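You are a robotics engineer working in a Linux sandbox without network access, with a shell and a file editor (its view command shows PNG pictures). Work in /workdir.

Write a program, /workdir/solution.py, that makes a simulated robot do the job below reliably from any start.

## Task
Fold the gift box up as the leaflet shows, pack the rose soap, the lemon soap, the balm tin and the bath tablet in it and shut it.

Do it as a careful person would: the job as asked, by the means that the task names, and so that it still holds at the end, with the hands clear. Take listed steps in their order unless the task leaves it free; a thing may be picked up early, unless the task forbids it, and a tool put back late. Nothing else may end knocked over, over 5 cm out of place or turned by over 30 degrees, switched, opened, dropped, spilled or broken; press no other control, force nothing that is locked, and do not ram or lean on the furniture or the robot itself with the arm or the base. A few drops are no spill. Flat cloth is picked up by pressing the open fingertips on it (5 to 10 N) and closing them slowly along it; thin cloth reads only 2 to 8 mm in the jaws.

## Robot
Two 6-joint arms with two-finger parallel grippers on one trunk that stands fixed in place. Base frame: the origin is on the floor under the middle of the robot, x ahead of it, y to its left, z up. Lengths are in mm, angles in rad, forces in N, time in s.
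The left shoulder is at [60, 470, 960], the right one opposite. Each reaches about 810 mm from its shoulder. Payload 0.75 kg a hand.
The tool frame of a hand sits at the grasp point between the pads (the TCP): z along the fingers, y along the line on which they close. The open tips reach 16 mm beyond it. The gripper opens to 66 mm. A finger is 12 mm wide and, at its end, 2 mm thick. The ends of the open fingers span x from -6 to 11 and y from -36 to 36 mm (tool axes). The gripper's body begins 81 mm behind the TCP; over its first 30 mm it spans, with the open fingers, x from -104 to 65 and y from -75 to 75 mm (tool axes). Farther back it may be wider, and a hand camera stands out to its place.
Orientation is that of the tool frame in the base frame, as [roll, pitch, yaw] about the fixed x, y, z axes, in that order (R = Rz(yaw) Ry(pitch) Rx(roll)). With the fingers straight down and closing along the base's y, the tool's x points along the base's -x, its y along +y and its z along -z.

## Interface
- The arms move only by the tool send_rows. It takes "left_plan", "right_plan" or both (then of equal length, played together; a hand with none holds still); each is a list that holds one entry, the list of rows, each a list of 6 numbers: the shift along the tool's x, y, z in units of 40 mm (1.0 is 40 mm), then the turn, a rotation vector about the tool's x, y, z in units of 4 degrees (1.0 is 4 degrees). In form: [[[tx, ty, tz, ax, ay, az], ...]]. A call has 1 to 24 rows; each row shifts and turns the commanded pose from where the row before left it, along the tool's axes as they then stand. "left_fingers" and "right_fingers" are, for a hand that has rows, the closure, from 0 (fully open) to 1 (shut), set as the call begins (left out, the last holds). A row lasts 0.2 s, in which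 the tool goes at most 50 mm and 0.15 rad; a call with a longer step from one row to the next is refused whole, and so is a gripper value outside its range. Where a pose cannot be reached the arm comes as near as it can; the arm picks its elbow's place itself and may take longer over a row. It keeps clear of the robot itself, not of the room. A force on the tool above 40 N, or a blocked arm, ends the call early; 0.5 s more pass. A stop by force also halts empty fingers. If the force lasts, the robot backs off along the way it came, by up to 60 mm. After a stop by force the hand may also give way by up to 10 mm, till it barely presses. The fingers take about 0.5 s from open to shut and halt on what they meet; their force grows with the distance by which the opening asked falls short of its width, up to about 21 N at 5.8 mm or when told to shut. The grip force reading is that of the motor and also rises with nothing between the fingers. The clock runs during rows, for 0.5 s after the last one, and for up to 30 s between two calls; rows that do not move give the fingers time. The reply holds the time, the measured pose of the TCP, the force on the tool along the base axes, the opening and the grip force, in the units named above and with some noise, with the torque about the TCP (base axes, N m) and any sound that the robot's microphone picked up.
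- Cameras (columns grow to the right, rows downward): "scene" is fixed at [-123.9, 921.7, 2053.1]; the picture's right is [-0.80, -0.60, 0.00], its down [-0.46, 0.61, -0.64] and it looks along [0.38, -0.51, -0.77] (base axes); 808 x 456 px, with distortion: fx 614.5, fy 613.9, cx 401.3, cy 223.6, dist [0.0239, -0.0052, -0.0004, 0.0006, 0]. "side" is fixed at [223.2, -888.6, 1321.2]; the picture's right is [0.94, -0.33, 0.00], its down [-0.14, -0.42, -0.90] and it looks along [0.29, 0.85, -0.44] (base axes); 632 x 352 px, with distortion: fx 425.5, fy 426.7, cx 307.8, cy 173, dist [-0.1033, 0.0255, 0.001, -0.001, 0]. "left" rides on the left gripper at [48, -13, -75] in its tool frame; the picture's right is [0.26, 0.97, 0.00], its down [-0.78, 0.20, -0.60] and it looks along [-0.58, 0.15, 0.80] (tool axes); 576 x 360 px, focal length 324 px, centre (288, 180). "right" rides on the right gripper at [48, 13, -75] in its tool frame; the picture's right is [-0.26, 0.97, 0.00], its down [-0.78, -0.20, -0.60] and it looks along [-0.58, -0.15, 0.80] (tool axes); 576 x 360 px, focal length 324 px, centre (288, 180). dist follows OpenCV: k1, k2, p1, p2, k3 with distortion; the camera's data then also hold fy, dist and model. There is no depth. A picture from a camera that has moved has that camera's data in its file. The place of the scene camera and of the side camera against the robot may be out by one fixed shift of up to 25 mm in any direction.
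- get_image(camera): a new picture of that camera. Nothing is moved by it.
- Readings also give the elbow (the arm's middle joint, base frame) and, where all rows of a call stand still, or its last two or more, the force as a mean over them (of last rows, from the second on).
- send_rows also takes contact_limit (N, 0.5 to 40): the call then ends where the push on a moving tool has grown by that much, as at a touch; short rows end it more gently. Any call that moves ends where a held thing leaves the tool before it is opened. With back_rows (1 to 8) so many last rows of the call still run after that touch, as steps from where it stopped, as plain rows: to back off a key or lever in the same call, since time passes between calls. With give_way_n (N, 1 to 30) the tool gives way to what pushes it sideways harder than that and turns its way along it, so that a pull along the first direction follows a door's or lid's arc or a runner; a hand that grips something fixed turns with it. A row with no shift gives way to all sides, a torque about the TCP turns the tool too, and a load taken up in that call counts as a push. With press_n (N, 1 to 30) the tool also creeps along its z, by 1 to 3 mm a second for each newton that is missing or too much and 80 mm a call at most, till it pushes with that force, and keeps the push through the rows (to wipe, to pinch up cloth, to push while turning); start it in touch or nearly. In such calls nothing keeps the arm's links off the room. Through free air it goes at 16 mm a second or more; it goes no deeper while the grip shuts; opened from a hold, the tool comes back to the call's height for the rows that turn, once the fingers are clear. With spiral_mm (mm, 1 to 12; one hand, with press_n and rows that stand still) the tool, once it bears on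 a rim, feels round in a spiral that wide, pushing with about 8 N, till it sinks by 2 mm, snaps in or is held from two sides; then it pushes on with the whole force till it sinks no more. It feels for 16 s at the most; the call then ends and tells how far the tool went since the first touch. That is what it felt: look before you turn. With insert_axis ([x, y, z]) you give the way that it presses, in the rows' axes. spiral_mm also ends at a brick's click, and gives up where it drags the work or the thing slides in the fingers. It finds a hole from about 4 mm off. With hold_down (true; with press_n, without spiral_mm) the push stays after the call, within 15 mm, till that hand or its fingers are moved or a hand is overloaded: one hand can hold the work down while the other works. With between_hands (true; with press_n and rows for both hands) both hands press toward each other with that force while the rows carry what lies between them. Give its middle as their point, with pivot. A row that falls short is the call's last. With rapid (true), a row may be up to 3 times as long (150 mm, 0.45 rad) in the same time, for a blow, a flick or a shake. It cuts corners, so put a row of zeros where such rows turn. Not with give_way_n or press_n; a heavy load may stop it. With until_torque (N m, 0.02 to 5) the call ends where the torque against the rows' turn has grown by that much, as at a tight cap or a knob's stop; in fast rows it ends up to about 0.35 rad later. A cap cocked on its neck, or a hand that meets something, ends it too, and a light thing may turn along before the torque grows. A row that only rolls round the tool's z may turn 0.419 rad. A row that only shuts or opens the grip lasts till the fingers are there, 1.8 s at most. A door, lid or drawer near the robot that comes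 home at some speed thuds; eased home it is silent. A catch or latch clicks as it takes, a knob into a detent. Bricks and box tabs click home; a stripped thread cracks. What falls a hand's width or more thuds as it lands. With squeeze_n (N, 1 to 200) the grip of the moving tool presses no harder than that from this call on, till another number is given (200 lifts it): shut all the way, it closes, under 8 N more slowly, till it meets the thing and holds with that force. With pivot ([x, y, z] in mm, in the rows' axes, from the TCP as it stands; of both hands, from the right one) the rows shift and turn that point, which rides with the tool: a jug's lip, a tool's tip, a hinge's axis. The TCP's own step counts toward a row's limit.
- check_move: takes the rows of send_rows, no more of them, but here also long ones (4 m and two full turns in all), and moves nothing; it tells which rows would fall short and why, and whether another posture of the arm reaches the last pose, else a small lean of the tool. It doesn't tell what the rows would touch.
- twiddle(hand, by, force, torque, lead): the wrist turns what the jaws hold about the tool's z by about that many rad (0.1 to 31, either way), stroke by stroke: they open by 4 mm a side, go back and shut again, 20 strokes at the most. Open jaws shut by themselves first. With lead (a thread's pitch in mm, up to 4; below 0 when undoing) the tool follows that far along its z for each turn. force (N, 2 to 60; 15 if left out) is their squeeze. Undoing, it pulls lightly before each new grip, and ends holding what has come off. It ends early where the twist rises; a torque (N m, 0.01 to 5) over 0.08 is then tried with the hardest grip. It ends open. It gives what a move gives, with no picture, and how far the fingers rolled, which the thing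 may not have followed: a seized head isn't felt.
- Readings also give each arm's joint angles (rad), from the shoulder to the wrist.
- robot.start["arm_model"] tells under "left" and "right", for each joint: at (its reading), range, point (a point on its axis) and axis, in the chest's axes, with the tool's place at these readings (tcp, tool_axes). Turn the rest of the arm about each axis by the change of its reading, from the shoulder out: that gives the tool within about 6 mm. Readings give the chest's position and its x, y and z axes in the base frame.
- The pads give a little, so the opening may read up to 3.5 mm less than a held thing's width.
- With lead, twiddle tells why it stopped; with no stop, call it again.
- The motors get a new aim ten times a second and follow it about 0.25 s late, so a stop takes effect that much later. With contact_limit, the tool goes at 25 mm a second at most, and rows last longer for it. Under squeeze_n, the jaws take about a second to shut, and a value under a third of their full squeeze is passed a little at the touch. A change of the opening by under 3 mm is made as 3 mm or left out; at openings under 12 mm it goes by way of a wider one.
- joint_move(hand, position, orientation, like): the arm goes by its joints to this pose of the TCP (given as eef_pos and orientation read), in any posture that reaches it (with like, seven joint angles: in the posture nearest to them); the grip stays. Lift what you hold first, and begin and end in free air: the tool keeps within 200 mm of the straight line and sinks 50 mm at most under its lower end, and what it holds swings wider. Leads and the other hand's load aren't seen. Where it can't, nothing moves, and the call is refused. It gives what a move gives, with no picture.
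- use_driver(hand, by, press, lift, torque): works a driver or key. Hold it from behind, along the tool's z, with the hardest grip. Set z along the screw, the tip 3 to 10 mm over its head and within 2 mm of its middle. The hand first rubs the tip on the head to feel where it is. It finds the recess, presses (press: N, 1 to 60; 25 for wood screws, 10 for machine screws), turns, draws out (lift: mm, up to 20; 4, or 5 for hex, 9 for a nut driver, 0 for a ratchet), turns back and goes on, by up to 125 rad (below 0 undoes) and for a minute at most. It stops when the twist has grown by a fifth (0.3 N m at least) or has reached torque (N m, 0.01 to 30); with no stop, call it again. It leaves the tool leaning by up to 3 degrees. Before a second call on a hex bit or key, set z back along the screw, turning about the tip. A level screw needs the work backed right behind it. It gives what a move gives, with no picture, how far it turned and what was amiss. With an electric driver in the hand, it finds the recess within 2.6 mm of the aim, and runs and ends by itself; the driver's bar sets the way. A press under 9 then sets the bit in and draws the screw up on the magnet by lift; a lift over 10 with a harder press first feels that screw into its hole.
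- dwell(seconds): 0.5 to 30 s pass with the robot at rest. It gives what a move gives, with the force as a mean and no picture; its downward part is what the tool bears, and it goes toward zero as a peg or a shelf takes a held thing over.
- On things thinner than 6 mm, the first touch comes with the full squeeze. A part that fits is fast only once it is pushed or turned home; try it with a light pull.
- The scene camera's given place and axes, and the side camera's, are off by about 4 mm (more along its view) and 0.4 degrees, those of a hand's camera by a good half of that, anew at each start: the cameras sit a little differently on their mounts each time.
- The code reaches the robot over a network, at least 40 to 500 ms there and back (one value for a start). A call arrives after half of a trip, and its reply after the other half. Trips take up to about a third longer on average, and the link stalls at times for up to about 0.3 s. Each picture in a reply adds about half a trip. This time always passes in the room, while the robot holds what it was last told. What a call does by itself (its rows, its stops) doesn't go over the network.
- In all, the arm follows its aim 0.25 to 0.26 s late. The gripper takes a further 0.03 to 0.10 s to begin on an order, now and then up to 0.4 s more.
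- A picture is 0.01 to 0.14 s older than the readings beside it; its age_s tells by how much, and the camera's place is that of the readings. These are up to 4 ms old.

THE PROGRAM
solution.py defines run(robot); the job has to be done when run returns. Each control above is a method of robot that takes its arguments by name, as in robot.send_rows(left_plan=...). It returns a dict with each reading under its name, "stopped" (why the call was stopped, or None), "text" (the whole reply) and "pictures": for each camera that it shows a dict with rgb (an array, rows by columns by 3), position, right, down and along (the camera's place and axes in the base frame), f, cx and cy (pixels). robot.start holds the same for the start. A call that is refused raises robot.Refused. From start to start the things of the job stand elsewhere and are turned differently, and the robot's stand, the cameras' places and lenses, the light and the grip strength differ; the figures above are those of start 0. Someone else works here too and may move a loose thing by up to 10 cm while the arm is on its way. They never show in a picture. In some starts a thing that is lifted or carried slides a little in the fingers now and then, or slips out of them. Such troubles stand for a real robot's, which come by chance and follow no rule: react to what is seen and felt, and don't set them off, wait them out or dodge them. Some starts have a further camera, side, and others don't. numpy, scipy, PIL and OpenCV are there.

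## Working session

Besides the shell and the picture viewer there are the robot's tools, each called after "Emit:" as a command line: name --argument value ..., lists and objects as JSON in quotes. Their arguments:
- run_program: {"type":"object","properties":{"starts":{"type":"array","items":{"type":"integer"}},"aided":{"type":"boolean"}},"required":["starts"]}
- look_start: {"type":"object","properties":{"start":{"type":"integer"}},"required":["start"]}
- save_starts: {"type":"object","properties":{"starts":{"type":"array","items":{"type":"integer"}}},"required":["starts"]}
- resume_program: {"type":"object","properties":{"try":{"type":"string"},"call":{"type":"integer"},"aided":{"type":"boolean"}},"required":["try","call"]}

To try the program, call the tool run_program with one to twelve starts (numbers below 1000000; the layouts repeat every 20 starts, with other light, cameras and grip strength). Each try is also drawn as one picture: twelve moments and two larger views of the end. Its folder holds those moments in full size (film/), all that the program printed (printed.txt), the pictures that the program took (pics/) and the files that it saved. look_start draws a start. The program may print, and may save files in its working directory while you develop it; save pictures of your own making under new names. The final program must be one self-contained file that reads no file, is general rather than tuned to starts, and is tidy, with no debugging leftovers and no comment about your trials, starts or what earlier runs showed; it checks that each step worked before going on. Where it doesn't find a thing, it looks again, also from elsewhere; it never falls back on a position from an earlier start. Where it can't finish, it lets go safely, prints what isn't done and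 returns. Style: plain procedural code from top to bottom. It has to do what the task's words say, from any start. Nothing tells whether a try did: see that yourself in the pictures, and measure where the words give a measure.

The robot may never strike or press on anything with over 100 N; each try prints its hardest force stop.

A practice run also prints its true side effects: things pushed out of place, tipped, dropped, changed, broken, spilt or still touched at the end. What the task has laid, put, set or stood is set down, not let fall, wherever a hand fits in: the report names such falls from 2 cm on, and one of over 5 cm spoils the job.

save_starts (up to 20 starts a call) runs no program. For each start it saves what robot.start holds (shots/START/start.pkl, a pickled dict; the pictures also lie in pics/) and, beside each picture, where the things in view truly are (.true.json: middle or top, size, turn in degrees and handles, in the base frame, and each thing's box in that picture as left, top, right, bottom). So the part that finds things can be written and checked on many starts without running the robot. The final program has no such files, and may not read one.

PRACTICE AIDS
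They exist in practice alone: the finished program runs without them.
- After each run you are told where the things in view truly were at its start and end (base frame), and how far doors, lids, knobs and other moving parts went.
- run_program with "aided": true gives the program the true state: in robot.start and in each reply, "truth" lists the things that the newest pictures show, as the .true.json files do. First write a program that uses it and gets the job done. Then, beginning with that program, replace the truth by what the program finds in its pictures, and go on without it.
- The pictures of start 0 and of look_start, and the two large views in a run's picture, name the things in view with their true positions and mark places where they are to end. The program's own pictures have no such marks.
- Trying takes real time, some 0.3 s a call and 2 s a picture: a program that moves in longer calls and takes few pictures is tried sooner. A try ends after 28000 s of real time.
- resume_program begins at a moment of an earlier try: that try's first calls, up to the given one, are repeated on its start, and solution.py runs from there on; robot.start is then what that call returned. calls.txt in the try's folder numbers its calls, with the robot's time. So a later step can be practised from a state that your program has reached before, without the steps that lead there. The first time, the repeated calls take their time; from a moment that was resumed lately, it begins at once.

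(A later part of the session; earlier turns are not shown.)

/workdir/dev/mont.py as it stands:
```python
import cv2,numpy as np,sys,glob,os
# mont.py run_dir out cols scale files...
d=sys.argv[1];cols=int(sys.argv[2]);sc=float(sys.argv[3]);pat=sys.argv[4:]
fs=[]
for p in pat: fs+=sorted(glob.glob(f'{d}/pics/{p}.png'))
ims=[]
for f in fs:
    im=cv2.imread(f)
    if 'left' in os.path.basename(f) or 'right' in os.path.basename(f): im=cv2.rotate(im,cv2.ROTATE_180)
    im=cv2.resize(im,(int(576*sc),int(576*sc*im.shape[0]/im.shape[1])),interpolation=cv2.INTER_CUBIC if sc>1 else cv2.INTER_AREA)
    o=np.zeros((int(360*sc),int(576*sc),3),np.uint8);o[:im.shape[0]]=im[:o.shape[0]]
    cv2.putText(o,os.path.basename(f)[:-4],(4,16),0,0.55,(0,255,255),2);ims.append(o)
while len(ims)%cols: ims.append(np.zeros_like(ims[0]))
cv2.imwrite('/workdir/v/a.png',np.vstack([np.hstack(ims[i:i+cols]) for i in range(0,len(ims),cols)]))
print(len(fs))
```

View /workdir/v/a.png

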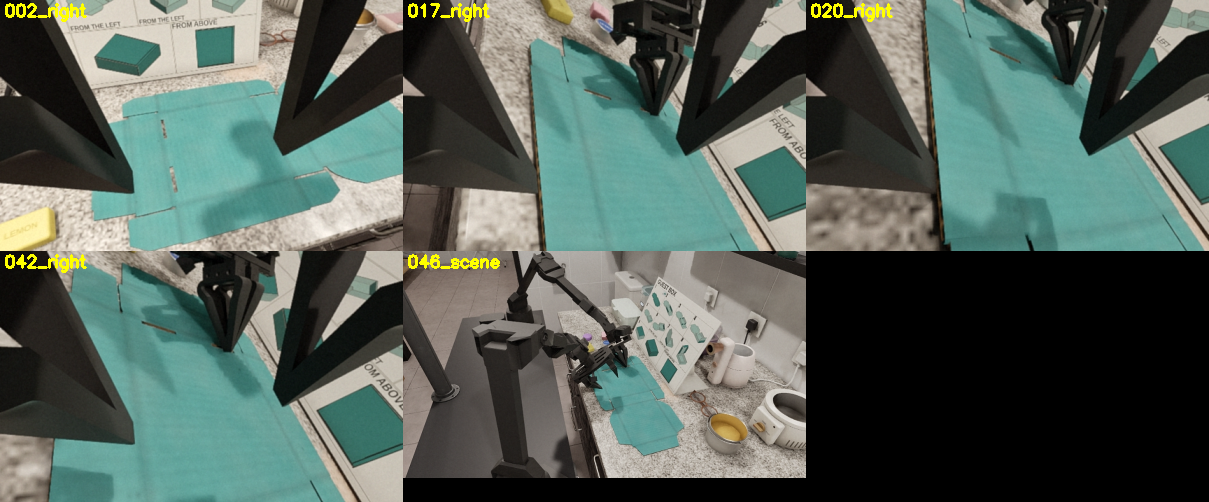

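```bash
cd /workdir; ls; ls dev runs; cat dev/kin.py; cat dev/lib2.py; cat dev/ops2.py; cat dev/mk.sh dev/o.sh
```

```text
dev
pics
runs
shots
solution.py
start0
v
dev:
base0.py
base1.py
cal12.pkl
cal5.pkl
fr.py
kin.py
lib2.py
mk.sh
mont.py
o.sh
ops2.py
outline.py
t1.py
t2.py
t3.py
vfit.py
vis.py

runs:
002_start0
003_start5
004_start5
005_start5
006_start5
007_start5
008_start12
008_start5
009_start5
010_start5
011_start5
012_start5
013_start5
import numpy as np,pickle
from scipy.spatial.transform import Rotation as Rot
IDX=[0,1,3,4,5,6]
class Arm:
    def __init__(s,start,h):
        m=start['arm_model'][h];c=np.array(start['chest position'])
        s.at=np.array(m['at'])[IDX];s.pt=np.array(m['point'])[IDX]+c;s.ax=np.array(m['axis'])[IDX];s.ax/=np.linalg.norm(s.ax,axis=1)[:,None]
        s.rng=np.array(m['range'])[IDX];s.tcp=np.array(m['tcp'])+c;s.R=Rot.from_matrix(np.array(m['tool_axes']).T).as_matrix()
    def fk(s,q):
        R=np.eye(3);t=np.zeros(3);P=[];A=[]
        for i in range(6):
            p=R@s.pt[i]+t;a=R@s.ax[i];P.append(p);A.append(a)
            Q=Rot.from_rotvec(a*(q[i]-s.at[i])).as_matrix();R=Q@R;t=Q@(t-p)+p
        p=R@s.tcp+t;P=np.array(P);A=np.array(A)
        return p,R@s.R,np.vstack([np.cross(A,p-P).T,A.T]),P
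    def ik(s,p,R,q):
        q=np.array(q,float);W=np.array([1,1,1,200,200,200.])
        for i in range(60):
            pc,Rc,J,_=s.fk(q);e=W*np.r_[p-pc,Rot.from_matrix(R@Rc.T).as_rotvec()]
            if np.linalg.norm(e)<0.01:break
            J=W[:,None]*J;d=np.linalg.solve(J.T@J+4*np.eye(6),J.T@e);q=np.clip(q+d*min(1,0.3/np.abs(d).max()),s.rng[:,0],s.rng[:,1])
        return q,np.linalg.norm(e)
import numpy as np, cv2, pickle
from scipy.spatial.transform import Rotation as Rot
np.set_printoptions(precision=1,suppress=True,linewidth=200)
_f=open('out.txt','w');_p=print
def print(*a): _p(*a,file=_f,flush=True)
DOWN=np.diag([-1.,1,-1])
def E(axis,deg): return Rot.from_euler(axis,deg,degrees=True).as_matrix()
def aim(az,tilt,roll=0): return E('z',az)@E('y',-tilt)@DOWN@E('z',roll)
def pose(r,h): return np.array(r[h+'_eef_pos'],float),Rot.from_euler('xyz',r[h+'_orientation']).as_matrix()
G={};LOG=[]
OFF={'right':np.array([16.4,-3,4.2,-36.5,-7.7,7.2])/1e3,'left':np.array([-22.3,8.1,-4.5,49.6,27.7,-36.4])/1e3}
def grav(a,q):
    p,R,J,P=a.fk(q);A=J[3:].T
    pts=[(P[1]+P[2])/2,(P[2]+P[4])/2,P[4]+R[:,2]*110-R[:,0]*15];m=[0.9,0.8,0.85];first=[1,2,5]
    return np.array([sum(mm*9.81e-3*np.cross(c-P[j],[0,0,-1])@A[j] for c,mm,f in zip(pts,m,first) if f>=j) for j in range(6)])
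def lag(h,q,d):
    g=grav(G['A'][h],q)
    if h=='right': lo=[-9,-17.2+1.2*g[1],-7,7.5,3.2,-7];hi=[2.1,-14+4.4*g[1],5.5,12.2,7.3,3.5]
    else: lo=[-5.4,-38+4.7*g[1],-11.6,-10.8,5.3,-3.7];hi=[3.9,-34+7.6*g[1],-1,-3.8,10.3,6.8]
    lo=np.array(lo);hi=np.array(hi)
    return ((lo+hi)/2-d*(hi-lo)/2)/1e3
def qmeas(h):
    r=G['r'];return G['A'][h].ik(*pose(r,h),np.array(r[h+'_joint angles'])[IDX])[0]
def true(h): return G['A'][h].fk(qmeas(h)+OFF[h])[:2]
def init(robot):
    G['robot']=robot;G['r']=robot.start;G['A']={h:Arm(robot.start if 'arm_model' in robot.start else START,h) for h in OFF}
    for h in OFF: G[h]=dict(cmd=pose(robot.start,h),want=true(h),q=qmeas(h)+OFF[h],d=np.zeros(6),f=0)
def plan(h,pts,step,ang,off):
    """pts: list of (point, R): tool point off is carried along straight lines"""
    s=G[h];a=G['A'][h];p,R=s['want'];p=p+R@off;q=s['q'];d=s['d'].copy();cp,cR=s['cmd'];rows=[];states=[]
    for p2,R2 in pts:
        p2=np.array(p2,float);rv=Rot.from_matrix(R.T@R2).as_rotvec()
        n=int(max(1,np.ceil(np.linalg.norm(p2-p)/step),np.ceil(np.linalg.norm(rv)/ang)))
        for i in range(1,n+1):
            Ri=R@Rot.from_rotvec(rv*i/n).as_matrix();pi=p+(p2-p)*i/n-Ri@off
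            q2,e=a.ik(pi,Ri,q)
            if e>1 and i==n: print('IK miss',h,pi,round(e,1),q2*57.3)
            d=np.clip(d+(q2-q)/0.002,-1,1);q=q2
            np_,nR=a.fk(q-OFF[h]-lag(h,q,d))[:2]
            rows.append([float(v) for v in np.r_[cR.T@(np_-cp)/40,Rot.from_matrix(cR.T@nR).as_rotvec()/np.radians(4)]]);cp,cR=np_,nR
            states.append(dict(cmd=(cp,cR),want=(pi,Ri),q=q,d=d.copy()))
        p,R=p2,R2
    return rows,states
def offset(h,finger):
    return np.array([0,finger*(G[h].get('open',66)/2),16.])
def move(paths,f={},step=25,ang=0.11,still=0,say=True,**k):
    """paths: {hand:(pts,finger)}"""
    P={}
    for h in f: G[h]['open']=66*(1-f[h]);k[h+'_fingers']=f[h]
    for h,(pts,finger) in paths.items(): P[h]=plan(h,pts,step,ang,offset(h,finger))
    n=max(len(v[0]) for v in P.values())+still
    for i in range(0,n,24):
        m=min(24,n-i)
        r=G['r']=G['robot'].send_rows(**{h+'_plan':[(P[h][0]+[[0]*6]*n)[i:i+m]] for h in P},**k)
        bad=r['stopped'] or 'out of reach' in r['text']
        for h in P:
            G[h].update(P[h][1][min(i+m,len(P[h][1]))-1])
            if bad: G[h].update(cmd=pose(r,h),want=true(h),q=qmeas(h)+OFF[h],d=np.zeros(6))
        extra=[l for l in r['text'].split('\n') if ':' not in l or 'reach' in l or 'sound' in l or 'hear' in l]
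        if bad or extra: print('!!',r['stopped'],extra)
        if bad:break
    if say:
        s=''
        for h in P:
            p,R=true(h);t=p+R@offset(h,paths[h][1]);w=np.array(paths[h][0][-1][0],float)
            s+=f"{h[0]} {loc(w)} err {t-w} F {np.array(r[h+'_wrist_force']).round()} op {r[h+'_opening']} "
        print(len(open('n','a+').name)*'' if 0 else '',s,state())
    return r
def go(h,p,R=None,finger=0,f=None,**k):
    R=G[h]['want'][1] if R is None else R
    return move({h:([(p,R)],finger)},f={} if f is None else {h:f},**k)
def look(c):
    q=G['robot'].get_image(camera=c)
    LOG.append(('pic',c,q['pictures'][c],q.get('truth'),{k:v for k,v in G['r'].items() if k!='pictures'}))
    G['r']=dict(G['r'],truth=q.get('truth'))
    return q
def state():
    s='';G.setdefault('ang',{})
    for x in G['r'].get('truth') or []:
        if x['name']=='gift box': s=f"| {x['centre'][0]:.0f},{x['centre'][1]:.0f},{x['centre'][2]:.0f} y{(x['yaw'])%360-180:.0f} t{x['tilt']} "+s
        elif x['name'].startswith('gift box') and 'now' in x:
            n=''.join(w[0] for w in x['name'][9:].split());G['ang'][n]=x['now']
            if abs(x['now'])>0.6: s+=f"{n}={x['now']:.0f} "
    return s
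def sync():
    for x in G['r']['truth']:
        if x['name']=='gift box': G['box']=(np.array(x['centre'][:2]+[838.]),E('z',x['yaw']-180))
def B(x,y,z): return G['box'][0]+G['box'][1]@np.array([x,y,z],float)
def loc(p): return G['box'][1].T@(p-G['box'][0])
def BR(az,tilt,roll=0): return G['box'][1]@aim(az,tilt,roll)
def save(): pickle.dump(LOG,open('log.pkl','wb'))
def prelift(h,x,y,az,roll,fa,tilt=-16,sq=12,press=10):
    """az: direction from flap edge toward base"""
    R=BR(az,2.5,roll)
    go(h,B(x,y,45),R,finger=fa,f=0,say=False)
    go(h,B(x,y,6),R,finger=fa,step=10,say=False)
    go(h,B(x,y,3-press),R,finger=fa,step=4,say=False)
    move({h:([(B(x,y,3-press),R)],fa)},still=3,squeeze_n=sq,**{h+'_fingers':1})
    G[h]['open']=G['r'][h+'_opening']
    p,Rr=G[h]['want'];a=p+Rr@offset(h,fa);a[2]=841-press
    go(h,a,BR(az,tilt,roll),finger=fa,ang=0.05)
    go(h,a+[0,0,press+3],finger=fa,step=4,say=False)
    go(h,B(x,y,40),R,finger=fa,f=0);sync()
cd /workdir; cat dev/kin.py dev/lib2.py - > solution.py
d=$(ls -d /workdir/runs/* | tail -1); echo $d; cat $d/out.txt; cd /workdir; python3 dev/mont.py $d ${1:-3} ${2:-0.85} '00[1-9]_*' '0[1-9]?_*' '[1-9]??_*'
```

```bash
cd /workdir; cat dev/vis.py; cat dev/vfit.py; cat dev/mont.py; cat dev/outline.py
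```

```text
import numpy as np, cv2
from scipy.spatial.transform import Rotation as Rot

TABLE = 838.0
HALF = 1.5


def mirrored(points):
    return points + [(-x, y) for x, y in reversed(points)]


def blank_panels():
    """Each panel of the flat blank: name -> (parent, point on its crease, crease axis, outline)."""
    panels = {
        'base': (None, None, None, mirrored([(76.5, -81.5), (76.5, 81.5)])),
        'front': ('base', (0, 81.5), (1, 0), mirrored([(76.5, 81.5), (76.5, 124.6)])),
        'top': ('front', (0, 124.6), (1, 0), mirrored([(73.5, 124.6), (73.5, 131.2)])),
        'inner': ('top', (0, 131.2), (1, 0), mirrored([(73.5, 131.2), (70.5, 171.5), (60, 171.5), (58, 174.3),
                                                      (27, 174.3), (25, 171.5)])),
        'back': ('base', (0, -81.5), (-1, 0), mirrored([(76.5, -124.7), (76.5, -81.5)])),
        'lid': ('back', (0, -124.7), (-1, 0), mirrored([(72, -278), (72, -124.7)])),
        'flap': ('lid', (0, -278), (-1, 0), mirrored([(55, -312), (66, -278)])),
    }
    for tag, s in (('far', 1), ('near', -1)):
        def side(points):
            return [(s * x, y) for x, y in points][::s]
        panels[tag] = ('base', (s * 76.5, 0), (0, -s), side([(76.5, -78.3), (119.5, -78.3), (119.5, 78.3), (76.5, 78.3)]))
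        panels[tag + '_fore'] = (tag, (0, 78.3), (1, 0), side([(79.5, 78.3), (118, 78.3), (118, 115), (106.5, 133.5), (79.5, 133.5)]))
        panels[tag + '_aft'] = (tag, (0, -78.3), (-1, 0), side([(79.5, -129), (106.5, -129), (118, -110), (118, -78.3), (79.5, -78.3)]))
        panels[tag + '_wing'] = ('lid', (s * 72, 0), (0, -s), side([(72, -271), (106.5, -258), (106.5, -170), (99, -154), (90.5, -141),
                                                                  (82, -134), (72, -131)]))
    return panels


PANELS = blank_panels()
NAMES = list(PANELS)
SLOTS = [[(s * 24, 72.5), (s * 24, 77.5), (s * 61, 77.5), (s * 61, 72.5)][::s] for s in (1, -1)]


def label_map():
    labels = np.full((2200, 1200), -1, np.int16)
    for i, poly in [(i, PANELS[n][3]) for i, n in enumerate(NAMES)] + [(-1, s) for s in SLOTS]:
        cv2.fillPoly(labels, [np.round((np.array(poly) + (150, 340)) * 64).astype(np.int32)], i, shift=4)
    return labels


LABELS = label_map()


def label_at(x, y):
    return LABELS[np.clip(np.round((y + 340) * 4), 0, 2199).astype(int), np.clip(np.round((x + 150) * 4), 0, 1199).astype(int)]


def cut_edges():
    """Samples along the cut edges: panel index, flat point, outward normal."""
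    out = []
    for i, poly in [(i, PANELS[n][3]) for i, n in enumerate(NAMES)] + [(0, s) for s in SLOTS]:
        for a, b in zip(np.array(poly, float), np.roll(np.array(poly, float), -1, 0)):
            length = np.linalg.norm(b - a)
            n = np.array([b[1] - a[1], a[0] - b[0]]) / length
            count = int(round((length - 2) / 3))
            for k in range(count):
                p = a + (b - a) * (1 + (length - 2) * (k + 0.5) / count) / length
                if label_at(*(p + n)) < 0:
                    out.append([i, *p, *n])
    out = np.array(out)
    return out[:, 0].astype(int), np.c_[out[:, 1:3], 0 * out[:, 0]], np.c_[out[:, 3:5], 0 * out[:, 0]]


EDGE_PANEL, EDGE_POINT, EDGE_NORMAL = cut_edges()


def rot(v):
    return cv2.Rodrigues(np.array(v, float))[0]


def frames(R, t, angles):
    """Rotation and shift that take each panel from the flat blank to its place."""
    out = {'base': (R, t)}
    for name, (parent, point, axis, _) in PANELS.items():
        if parent:
            Rp, tp = out[parent]
            Q = rot(np.radians(angles.get(name, 0)) * np.array([*axis, 0]))
            c = np.array([*point, 0])
            out[name] = (Rp @ Q, tp + Rp @ (c - Q @ c))
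    return np.array([out[n][0] for n in NAMES]), np.array([out[n][1] for n in NAMES])


def project(cam, P):
    d = P - cam['position']
    z = np.maximum(d @ cam['along'], 1)
    x, y = d @ cam['right'] / z, d @ cam['down'] / z
    if 'dist' in cam:
        k1, k2, p1, p2, k3 = cam['dist']
        r = np.minimum(x * x + y * y, 1.5)
        s = 1 + k1 * r + k2 * r * r + k3 * r ** 3
        x, y = x * s + 2 * p1 * x * y + p2 * (r + 2 * x * x), y * s + p1 * (r + 2 * y * y) + 2 * p2 * x * y
    return np.stack([cam['f'] * x + cam['cx'] - 0.5, cam.get('fy', cam['f']) * y + cam['cy'] - 0.5], -1)


def first_hit(Rs, ts, eye, P):
    """Where the rays from eye through P first meet card, as a share of the way to P (inf if nowhere)."""
    best = np.full(len(P), np.inf)
    for i in range(len(NAMES)):
        o, d = (eye - ts[i]) @ Rs[i], (P - eye) @ Rs[i]
        k = (np.sign(o[2]) * HALF - o[2]) / np.where(np.abs(d[:, 2]) < 1e-9, 1e-9, d[:, 2])
        hit = (k > 0) & (label_at(o[0] + k * d[:, 0], o[1] + k * d[:, 1]) == i)
        best = np.where(hit, np.minimum(best, k), best)
    return best


def teal_maps(rgb):
    """How much teal each pixel holds, and its brightness."""
    f = cv2.GaussianBlur(rgb.astype(np.float32), (0, 0), 0.7)
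    r, g, b = f[..., 0], f[..., 1], f[..., 2]
    return (g + b) / 2 - r - 1.5 * np.maximum(np.abs(g - b) - 0.15 * g, 0), g


def sample(image, uv):
    return cv2.remap(image, uv[..., 0].astype(np.float32), uv[..., 1].astype(np.float32), cv2.INTER_LINEAR, borderMode=cv2.BORDER_REPLICATE)


def seen_edges(cam, Rs, ts):
    """The outline samples that should show in a picture: panel, flat point, pixel, outward pixel normal, and whether a cut edge lies beyond."""
    R, t, eye = Rs[EDGE_PANEL], ts[EDGE_PANEL], cam['position']
    mid = np.einsum('nij,nj->ni', R, EDGE_POINT) + t
    out = np.einsum('nij,nj->ni', R, EDGE_NORMAL)
    view = eye - mid
    far = np.linalg.norm(view, axis=1)
    facing = np.einsum('ni,ni->n', view, R[:, :, 2]) / far
    flat = EDGE_POINT + np.outer(np.sign(facing), [0, 0, HALF])
    P = np.einsum('nij,nj->ni', R, flat) + t
    uv = project(cam, P)
    along = project(cam, P + np.cross(R[:, :, 2], out)) - uv
    normal = along[:, ::-1] * (1, -1) / (np.linalg.norm(along, axis=1)[:, None] + 1e-9)
    gain = np.einsum('ni,ni->n', project(cam, P + out) - uv, normal)
    normal *= np.sign(gain)[:, None]
    step = np.clip(2.0 / (np.abs(gain) + 1e-6), 0, 8)[:, None]
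    band = np.einsum('ni,ni->n', view, out) / far * 2 * HALF * cam['f'] / far
    h, w = cam['rgb'].shape[:2]
    ok = (np.abs(facing) > 0.12) & (uv > 5).all(1) & (uv < (w - 6, h - 6)).all(1) & ((P - eye) @ cam['along'] > 30)
    ok &= first_hit(Rs, ts, eye, P - step * out) > 1 - 1.5 / far
    behind = first_hit(Rs, ts, eye, P + step * out)
    ok &= (behind > 1 - 1.5 / far) & (np.isinf(behind) | (band > 1.5))
    return EDGE_PANEL[ok], flat[ok], uv[ok], normal[ok], band[ok] > 1.5


def edge_profiles(maps, uv, normal, cut, reach):
    """For each sample and each offset along its normal, how strongly teal ends there."""
    offsets = np.arange(-reach - 4, reach + 4.01, 0.5)
    at = uv[:, None] + offsets[None, :, None] * normal[:, None]
    teal, light = sample(maps[0], at), sample(maps[1], at)
    n = len(offsets) - 16
    inside, outside = (teal[:, 2:2 + n] + teal[:, 5:5 + n]) / 2, teal[:, 11:11 + n]
    level = (light[:, 2:2 + n] + light[:, 5:5 + n]) / 2 + 8
    drop = (teal[:, 6:6 + n] - teal[:, 10:10 + n]) / level
    good = (inside / level > 0.2) & (outside < 0.55 * inside) & (level > 32)
    good &= cut[:, None] | (light[:, 14:14 + n] > 0.5 * level)
    return offsets[8:8 + n], np.where(good, np.clip(drop, 0, None), 0)


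def match_edges(maps, uv, normal, cut, reach):
    offsets, score = edge_profiles(maps, uv, normal, cut, reach)
    k = np.argmax(score * (1 - 0.5 * (offsets / (reach + 1)) ** 2), 1)
    rows = np.arange(len(k))
    near = np.clip(k[:, None] + np.arange(-2, 3), 0, len(offsets) - 1)
    weight = score[rows[:, None], near] ** 2 + 1e-9
    return (weight * offsets[near]).sum(1) / weight.sum(1), score[rows, k] > 0.07
import sys;sys.path.insert(0,'/workdir/dev')
from vis import *
def fit_cam(cam,tcp,R0,t0,ang,free=(),reaches=(50,35,25,16,10,6,4,3,3)):
    """box fixed; solve the hand's error (shift, turn about tcp) and free angles"""
    maps=teal_maps(cam['rgb']);x=np.zeros(6+len(free));sig=np.array([8,8,8,.07,.07,.07]+[20]*len(free))
    def st(x):
        Q=rot(x[3:6]);c=dict(cam,position=tcp+x[:3]+Q@(cam['position']-tcp),right=Q@cam['right'],down=Q@cam['down'],along=Q@cam['along'])
        a=dict(ang);a.update({n:ang.get(n,0)+v for n,v in zip(free,x[6:])})
        return c,frames(R0,t0,a)
    for reach in reaches:
        c,(Rs,ts)=st(x);pi,fl,uv,nr,cut=seen_edges(c,Rs,ts)
        if len(pi)<10:return None
        off,ok=match_edges(maps,uv,nr,cut,reach);n=len(pi)
        if ok.sum()<10:return None
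        pi,fl,tg,nr=pi[ok],fl[ok],(uv+off[:,None]*nr)[ok],nr[ok]
        def res(x):
            c,(Rs,ts)=st(x);return np.einsum('ni,ni->n',project(c,np.einsum('nij,nj->ni',Rs[pi],fl)+ts[pi])-tg,nr)
        for it in range(4):
            r=res(x);J=np.array([(res(x+1e-3*sig*e)-r)/1e-3 for e in np.eye(len(x))]).T
            s=max(0.7,reach/5);w=1/(1+(r/s)**2)/(s*s)/4
            H=J.T@(w[:,None]*J)+np.eye(len(x));x=x-sig*np.linalg.solve(H,J.T@(w*r)+x/sig)
    return x,sig*np.sqrt(np.diag(np.linalg.inv(H))),(np.abs(r)<1.5).sum(),n,np.sqrt(np.mean(r[np.abs(r)<2]**2)),st(x),(pi,fl,tg,r,nr)
def draw(cam,Rs,ts,tg=None,sc=2):
    im=cv2.resize(cam['rgb'][...,::-1],None,fx=sc,fy=sc,interpolation=cv2.INTER_CUBIC)
    for u in seen_edges(cam,Rs,ts)[2]: cv2.circle(im,tuple(int(v) for v in np.round((u+.5)*sc-.5)),1,(0,0,255),-1)
    return im
import cv2,numpy as np,sys,glob,os
# mont.py run_dir out cols scale files...
d=sys.argv[1];cols=int(sys.argv[2]);sc=float(sys.argv[3]);pat=sys.argv[4:]
fs=[]
for p in pat: fs+=sorted(glob.glob(f'{d}/pics/{p}.png'))
ims=[]
for f in fs:
    im=cv2.imread(f)
    if 'left' in os.path.basename(f) or 'right' in os.path.basename(f): im=cv2.rotate(im,cv2.ROTATE_180)
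    im=cv2.resize(im,(int(576*sc),int(576*sc*im.shape[0]/im.shape[1])),interpolation=cv2.INTER_CUBIC if sc>1 else cv2.INTER_AREA)
    o=np.zeros((int(360*sc),int(576*sc),3),np.uint8);o[:im.shape[0]]=im[:o.shape[0]]
    cv2.putText(o,os.path.basename(f)[:-4],(4,16),0,0.55,(0,255,255),2);ims.append(o)
while len(ims)%cols: ims.append(np.zeros_like(ims[0]))
cv2.imwrite('/workdir/v/a.png',np.vstack([np.hstack(ims[i:i+cols]) for i in range(0,len(ims),cols)]))
print(len(fs))
import cv2,numpy as np,pickle,json,glob
def proj(c,P):
    d=P-c['position'];z=d@c['along'];x=d@c['right']/z;y=d@c['down']/z
    if 'dist' in c:
        k1,k2,p1,p2,k3=c['dist'];r=x*x+y*y;s=1+k1*r+k2*r*r+k3*r**3
        x,y=x*s+2*p1*x*y+p2*(r+2*x*x),y*s+p1*(r+2*y*y)+2*p2*x*y
    return c['f']*x+c['cx']-.5,c.get('fy',c['f'])*y+c['cy']-.5
def truth(s):
    T={}
    for f in glob.glob(f'shots/{s}/pics/*.true.json'):
        for t in json.load(open(f))['things']: T[t['name']]=t
    return T
if __name__=='__main__':
    S=3
    gy,gx=np.meshgrid(np.arange(200*S,-340*S,-1)/S,np.arange(150*S,-150*S,-1)/S)
    ims=[]
    for s in range(20):
        d=pickle.load(open(f'shots/{s}/start.pkl','rb'));T=truth(s)
        b=T['gift box'];a=np.radians(b['yaw']-180)
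        P=np.stack([b['centre'][0]+np.cos(a)*gx-np.sin(a)*gy,b['centre'][1]+np.sin(a)*gx+np.cos(a)*gy,gx*0+840],-1)
        c=d['pictures']['scene'];u,v=proj(c,P)
        ims.append(cv2.remap(c['rgb'],u.astype('f4'),v.astype('f4'),cv2.INTER_CUBIC))
    def teal(im):
        f=im.astype('f4')+5;return np.clip(((f[...,1]+f[...,2])/2-f[...,0])/((f[...,1]+f[...,2])/2)/0.4,0,1)
    good=[1,2,3,4,5,6,7,9,11,12,18]
    ref=teal(ims[3]);acc=[]
    for s in good:
        W=np.eye(3,dtype='f4')[:2]
        _,W=cv2.findTransformECC(cv2.GaussianBlur(ref,(0,0),8),cv2.GaussianBlur(teal(ims[s]),(0,0),8),W,cv2.MOTION_AFFINE)
        print(s,W.round(3).tolist());acc.append(W)
    Wm=np.vstack([np.mean(acc,0),[0,0,1]]);Wi=np.linalg.inv(Wm)
    out=[cv2.warpAffine(ims[s],(np.vstack([W,[0,0,1]])@Wi)[:2],ims[s].shape[1::-1],flags=cv2.WARP_INVERSE_MAP|cv2.INTER_LINEAR) for s,W in zip(good,acc)]
    m=np.mean(out,0).astype('u1')[...,::-1].copy()
    cv2.imwrite('v/blank.png',m)
    for y in range(-340,201,20):
        cv2.line(m,((200-y)*S,0),((200-y)*S,900),(0,0,0),1);cv2.putText(m,str(y),((200-y)*S+2,12),0,0.4,(0,0,255))
    for x in range(-140,141,20):
        cv2.line(m,(0,(150-x)*S),(1620,(150-x)*S),(0,0,0),1);cv2.putText(m,str(x),(2,(150-x)*S-2),0,0.4,(0,0,255))
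    cv2.imwrite('v/a.png',m)
```

View /workdir/start0/pics/000_scene.png

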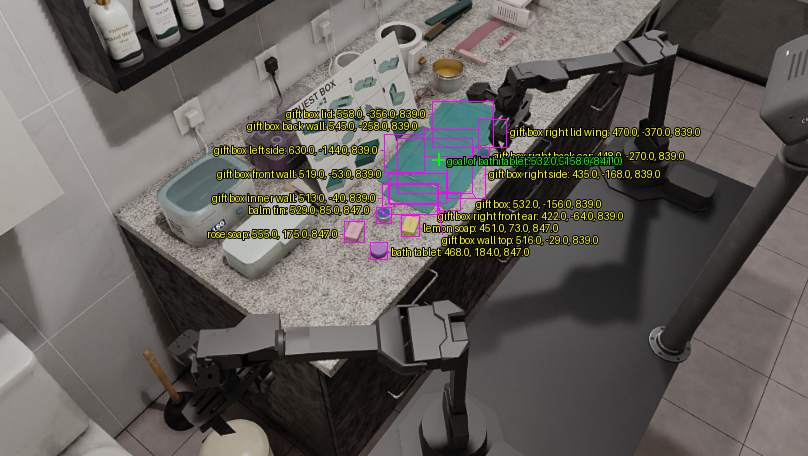

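```bash
cd /workdir; ls runs/013_start5 runs/013_start5/pics; cat runs/013_start5/out.txt; tail -40 solution.py; cat shots/5/pics/000_scene.true.json | head -c 6000
```

```text
runs/013_start5:
calls.txt
film
film.png
log.pkl
out.txt
pics
printed.txt
solution.py

runs/013_start5/pics:
000_left.json
000_left.png
000_right.json
000_right.png
000_scene.json
000_scene.png
000_side.json
000_side.png
002_right.json
002_right.png
017_right.json
017_right.png
020_right.json
020_right.png
042_right.json
042_right.png
046_scene.json
046_scene.png
 r [-58.   0.  -7.] err [-1.7  1.4 10.6] F [-6. -5. 20.] op 57.4  | 408,-100,839 y0 t0 
 r [-62.3   0.   -7. ] err [ 0.3  3.7 10.7] F [-5. -5. 12.] op 54.8  | 410,-98,839 y0 t0 rs=24 
 r [-58.   0.  40.] err [-0.1  2.4  2.3] F [3. 3. 0.] op 65.5  | 411,-98,839 y0 t0 rs=6 
 r [-135.  -55.   40.] err [-0.6  3.4  1.6] F [ 1.  2. -1.] op 65.5  | 411,-98,839 y0 t0 rs=6 
 l [ 40.  65. -14.] err [ 3.4 -2.4 16.2] F [-3.  6. 12.] op 0.0  | 413,-100,839 y0 t0 rs=6 
 r [-128.   -55.     2.5] err [0.4 1.3 1.9] F [-0.  1.  1.] op 65.5  | 413,-100,839 y0 t0 rs=6 
 r [-110.   -55.     2.5] err [-3.9  0.8 -0.8] F [-4. -4. -0.] op 66.0  | 415,-101,840 y1 t0 rs=8 
 r [-110.8  -55.    12.4] err [-2.5 -0.6 -1.5] F [-1.  0. -3.] op 65.8  | 416,-102,841 y1 t1 fw=1 rs=12 lfe=1 bw=-1 
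 r [-112.5  -55.     3.1] err [-0.9  2.1  0.5] F [ 0. -0.  1.] op 65.5  | 416,-102,840 y1 t0 fw=1 rs=8 lfe=1 
 r [-105.   -55.    23.5] err [-0.7  1.1  0.7] F [ 0. -0. -2.] op 65.5  | 416,-102,840 y2 t0 fw=1 rs=8 lfe=1 
 r [-112.5  -55.     3.1] err [0.5 2.1 2.3] F [ 0. -0.  4.] op 65.5  | 416,-102,839 y2 t0 fw=1 rs=1 lfe=1 
 r [-95.8 -55.   31.9] err [-1.2  1.3  0.2] F [ 0.  0. -3.] op 65.5  | 416,-102,839 y2 t0 fw=1 lfe=1 rs=5 
 r [-112.5  -55.     3.1] err [0.3 2.3 2.4] F [ 0. -0.  2.] op 65.5  | 416,-102,839 y2 t0 fw=1 rs=2 lfe=1 
 r [-84.2 -55.   36.7] err [-1.4  1.7  0. ] F [-2. -3. -1.] op 65.5  | 417,-102,839 y2 t0 fw=1 lfe=1 rs=5 
 r [-109.8  -55.    15.4] err [0.1 1.8 1.3] F [1. 1. 1.] op 65.5  | 417,-102,839 y2 t0 fw=1 rs=5 lfe=1 
 r [-74.9 -55.   37.5] err [-0.7  1.1  0.6] F [-2. -2.  0.] op 65.5  | 417,-102,839 y1 t0 fw=1 lfe=1 rs=5 
 r [-105.   -55.    23.5] err [0.4 2.4 1.3] F [1. 0. 2.] op 65.5  | 417,-102,839 y1 t0 fw=1 rs=5 lfe=1 
 r [-65.6 -55.   35.8] err [-1.1  1.3 -0.3] F [-1. -2.  1.] op 65.5  | 417,-102,839 y1 t0 fw=1 lfe=1 rs=5 
 r [-98.4 -55.   30.1] err [-0.6  2.   1.6] F [ 1.  3. -1.] op 65.5  | 417,-102,839 y1 t0 fw=1 lfe=1 rs=5 
 r [-57.1 -55.   31.8] err [-1.7  1.4  0.1] F [-2. -2. -1.] op 65.5  | 417,-102,839 y1 t0 fw=1 lfe=1 rs=5 
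 r [-90.2 -55.   34.8] err [-0.2  1.1  0.4] F [ 2.  3. -1.] op 65.5  | 417,-102,839 y1 t0 fw=1 lfe=1 rs=5 
 r [-90.2 -55.   34.8] err [-0.7  0.7  0.4] F [ 1.  2. -1.] op 65.5  | 417,-103,839 y1 t0 fw=1 lfe=1 rs=5 
 r [-90.2 -55.   34.8] err [-1.3  0.9  0.8] F [ 2.  1. -1.] op 65.5  | 417,-103,839 y1 t0 fw=1 lfe=1 rs=5 
def sync():
    for x in G['r']['truth']:
        if x['name']=='gift box': G['box']=(np.array(x['centre'][:2]+[838.]),E('z',x['yaw']-180))
def B(x,y,z): return G['box'][0]+G['box'][1]@np.array([x,y,z],float)
def loc(p): return G['box'][1].T@(p-G['box'][0])
def BR(az,tilt,roll=0): return G['box'][1]@aim(az,tilt,roll)
def save(): pickle.dump(LOG,open('log.pkl','wb'))
def prelift(h,x,y,az,roll,fa,tilt=-16,sq=12,press=10):
    """az: direction from flap edge toward base"""
    R=BR(az,2.5,roll)
    go(h,B(x,y,45),R,finger=fa,f=0,say=False)
    go(h,B(x,y,6),R,finger=fa,step=10,say=False)
    go(h,B(x,y,3-press),R,finger=fa,step=4,say=False)
    move({h:([(B(x,y,3-press),R)],fa)},still=3,squeeze_n=sq,**{h+'_fingers':1})
    G[h]['open']=G['r'][h+'_opening']
    p,Rr=G[h]['want'];a=p+Rr@offset(h,fa);a[2]=841-press
    go(h,a,BR(az,tilt,roll),finger=fa,ang=0.05)
    go(h,a+[0,0,press+3],finger=fa,step=4,say=False)
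    go(h,B(x,y,40),R,finger=fa,f=0);sync()
def run(robot):
    init(robot);sync()
    go('left',[260,380,1080],DOWN,say=False)
    h='right';look(h)
    prelift(h,-58,0,0,-90,-1)
    R=BR(0,35,-90)
    go(h,B(-135,-55,40),R,finger=1)
    go('left',B(40,65,80),BR(-65,42),f=1,say=False)
    go('left',B(40,65,-14),step=15);look(h);sync()
    def arc(a,r=36):
        a=np.radians(a);return B(-76.5-r*np.cos(a)-1.5*np.sin(a),-55,1.5+r*np.sin(a)-1.5*np.cos(a))
    go(h,B(-128,-55,2.5),R,finger=1,step=8)
    go(h,B(-110,-55,2.5),R,finger=1,step=4);look(h)
    cur=5
    for a in (20,40,60,80,95,110,125):
        move({h:([(arc(t),R) for t in np.arange(cur,a+1,5)],1)},step=8)
        move({h:([(arc(t),R) for t in np.arange(a,max(a-60,4),-5)],1)},step=8);cur=max(a-55,5)
    look(h)
    for i in range(2): go(h,arc(cur),finger=1,still=20)
    look('scene')
    save()
{"time_s": 0.0, "things": [{"name": "gift box", "centre": [410.0, -100.0, 839.0], "size": [153.0, 163.0, 3.0], "yaw": 180.0, "tilt": 0, "foot_top_z": [838.0, 841.0], "box": [386, 228, 492, 298]}, {"name": "rose soap", "centre": [441.0, 216.0, 847.0], "size": [52.0, 36.0, 18.0], "yaw": -105.0, "tilt": 0, "foot_top_z": [838.0, 856.0], "box": [398, 162, 414, 179]}, {"name": "gift box inside", "top": [410.0, -102.0, 841.0], "size": [126.0, 126.0], "yaw": 180.0}, {"name": "lemon soap", "centre": [341.0, 139.0, 847.0], "size": [52.0, 36.0, 18.0], "yaw": -80.0, "tilt": 0, "foot_top_z": [838.0, 856.0], "box": [360, 183, 383, 204]}, {"name": "balm tin", "centre": [426.0, 142.0, 847.0], "size": [41.0, 41.0, 18.0], "yaw": -7.0, "tilt": 0, "foot_top_z": [838.0, 856.0], "box": [400, 179, 418, 196]}, {"name": "bath tablet", "centre": [355.0, 224.0, 847.0], "size": [42.0, 42.0, 18.0], "yaw": -4.0, "tilt": 0, "foot_top_z": [838.0, 856.0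], "box": [362, 166, 378, 181]}, {"name": "gift box right front ear", "centre": [312.0, 5.0, 839.0], "handles": [[316.0, 26.0, 839.0]], "moves": "turns", "axis": [1.0, 0.0, 0.0], "pivot": [311.0, -22.0, 839.0], "now": -0.0, "shut_open": [90.0, 0.0], "box": [363, 224, 385, 244]}, {"name": "gift box right side", "centre": [312.0, -100.0, 839.0], "moves": "turns", "axis": [0.0, 1.0, 0.0], "pivot": [333.0, -100.0, 839.0], "now": 0.0, "shut_open": [90.0, 0.0], "box": [365, 241, 409, 302]}, {"name": "gift box front wall", "centre": [410.0, 3.0, 839.0], "moves": "turns", "axis": [1.0, 0.0, 0.0], "pivot": [410.0, -19.0, 839.0], "now": -0.0, "shut_open": [90.0, 0.0], "box": [380, 215, 459, 240]}, {"name": "gift box wall top", "centre": [410.0, 28.0, 839.0], "moves": "turns", "axis": [1.0, 0.0, 0.0], "pivot": [410.0, 24.0, 839.0], "now": 0.0, "shut_open": [90.0, 0.0], "box": [382, 214, 450, 227]}, {"name": "gift box inner wall", "centre": [410.0, 52.0, 839.0], "handles": [[410.0, 65.0, 839.0]], "moves": "turns", "axis": [1.0, 0.0, 0.0], "pivot": [410.0, 31.0, 839.0], "now": 0.0, "shut_open": [90.0, 0.0], "box": [378, 203, 449, 224]}, {"name": "gift box right back ear", "centre": [312.0, -203.0, 839.0], "handles": [[316.0, -221.0, 839.0]], "moves": "turns", "axis": [-1.0, 0.0, 0.0], "pivot": [311.0, -179.0, 839.0], "now": 0.0, "shut_open": [90.0, 0.0], "box": [386, 296, 416, 322]}, {"name": "UV steriliser start button", "centre": [543.0, 300.0, 868.0], "handles": [[542.0, 300.0, 868.0]], "moves": "slides", "axis": [1.0, 0.0, 0.0], "now": -0.0, "shut_open": [0.0, 2.0], "box": [434, 137, 437, 145]}, {"name": "gift box back wall", "centre": [410.0, -204.0, 839.0], "moves": "turns", "axis": [-1.0, 0.0, 0.0], "pivot": [410.0, -182.0, 839.0], "now": -0.0, "shut_open": [90.0, 0.0], "box":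 [409, 281, 502, 317]}, {"name": "gift box left front ear", "centre": [508.0, 5.0, 839.0], "handles": [[499.0, 26.0, 839.0]], "moves": "turns", "axis": [1.0, 0.0, 0.0], "pivot": [509.0, -22.0, 839.0], "now": -0.0, "shut_open": [90.0, 0.0], "box": [451, 210, 478, 229]}, {"name": "gift box left side", "centre": [508.0, -100.0, 839.0], "moves": "turns", "axis": [0.0, -1.0, 0.0], "pivot": [487.0, -100.0, 839.0], "now": 0.0, "shut_open": [90.0, 0.0], "box": [459, 225, 513, 281]}]}
```

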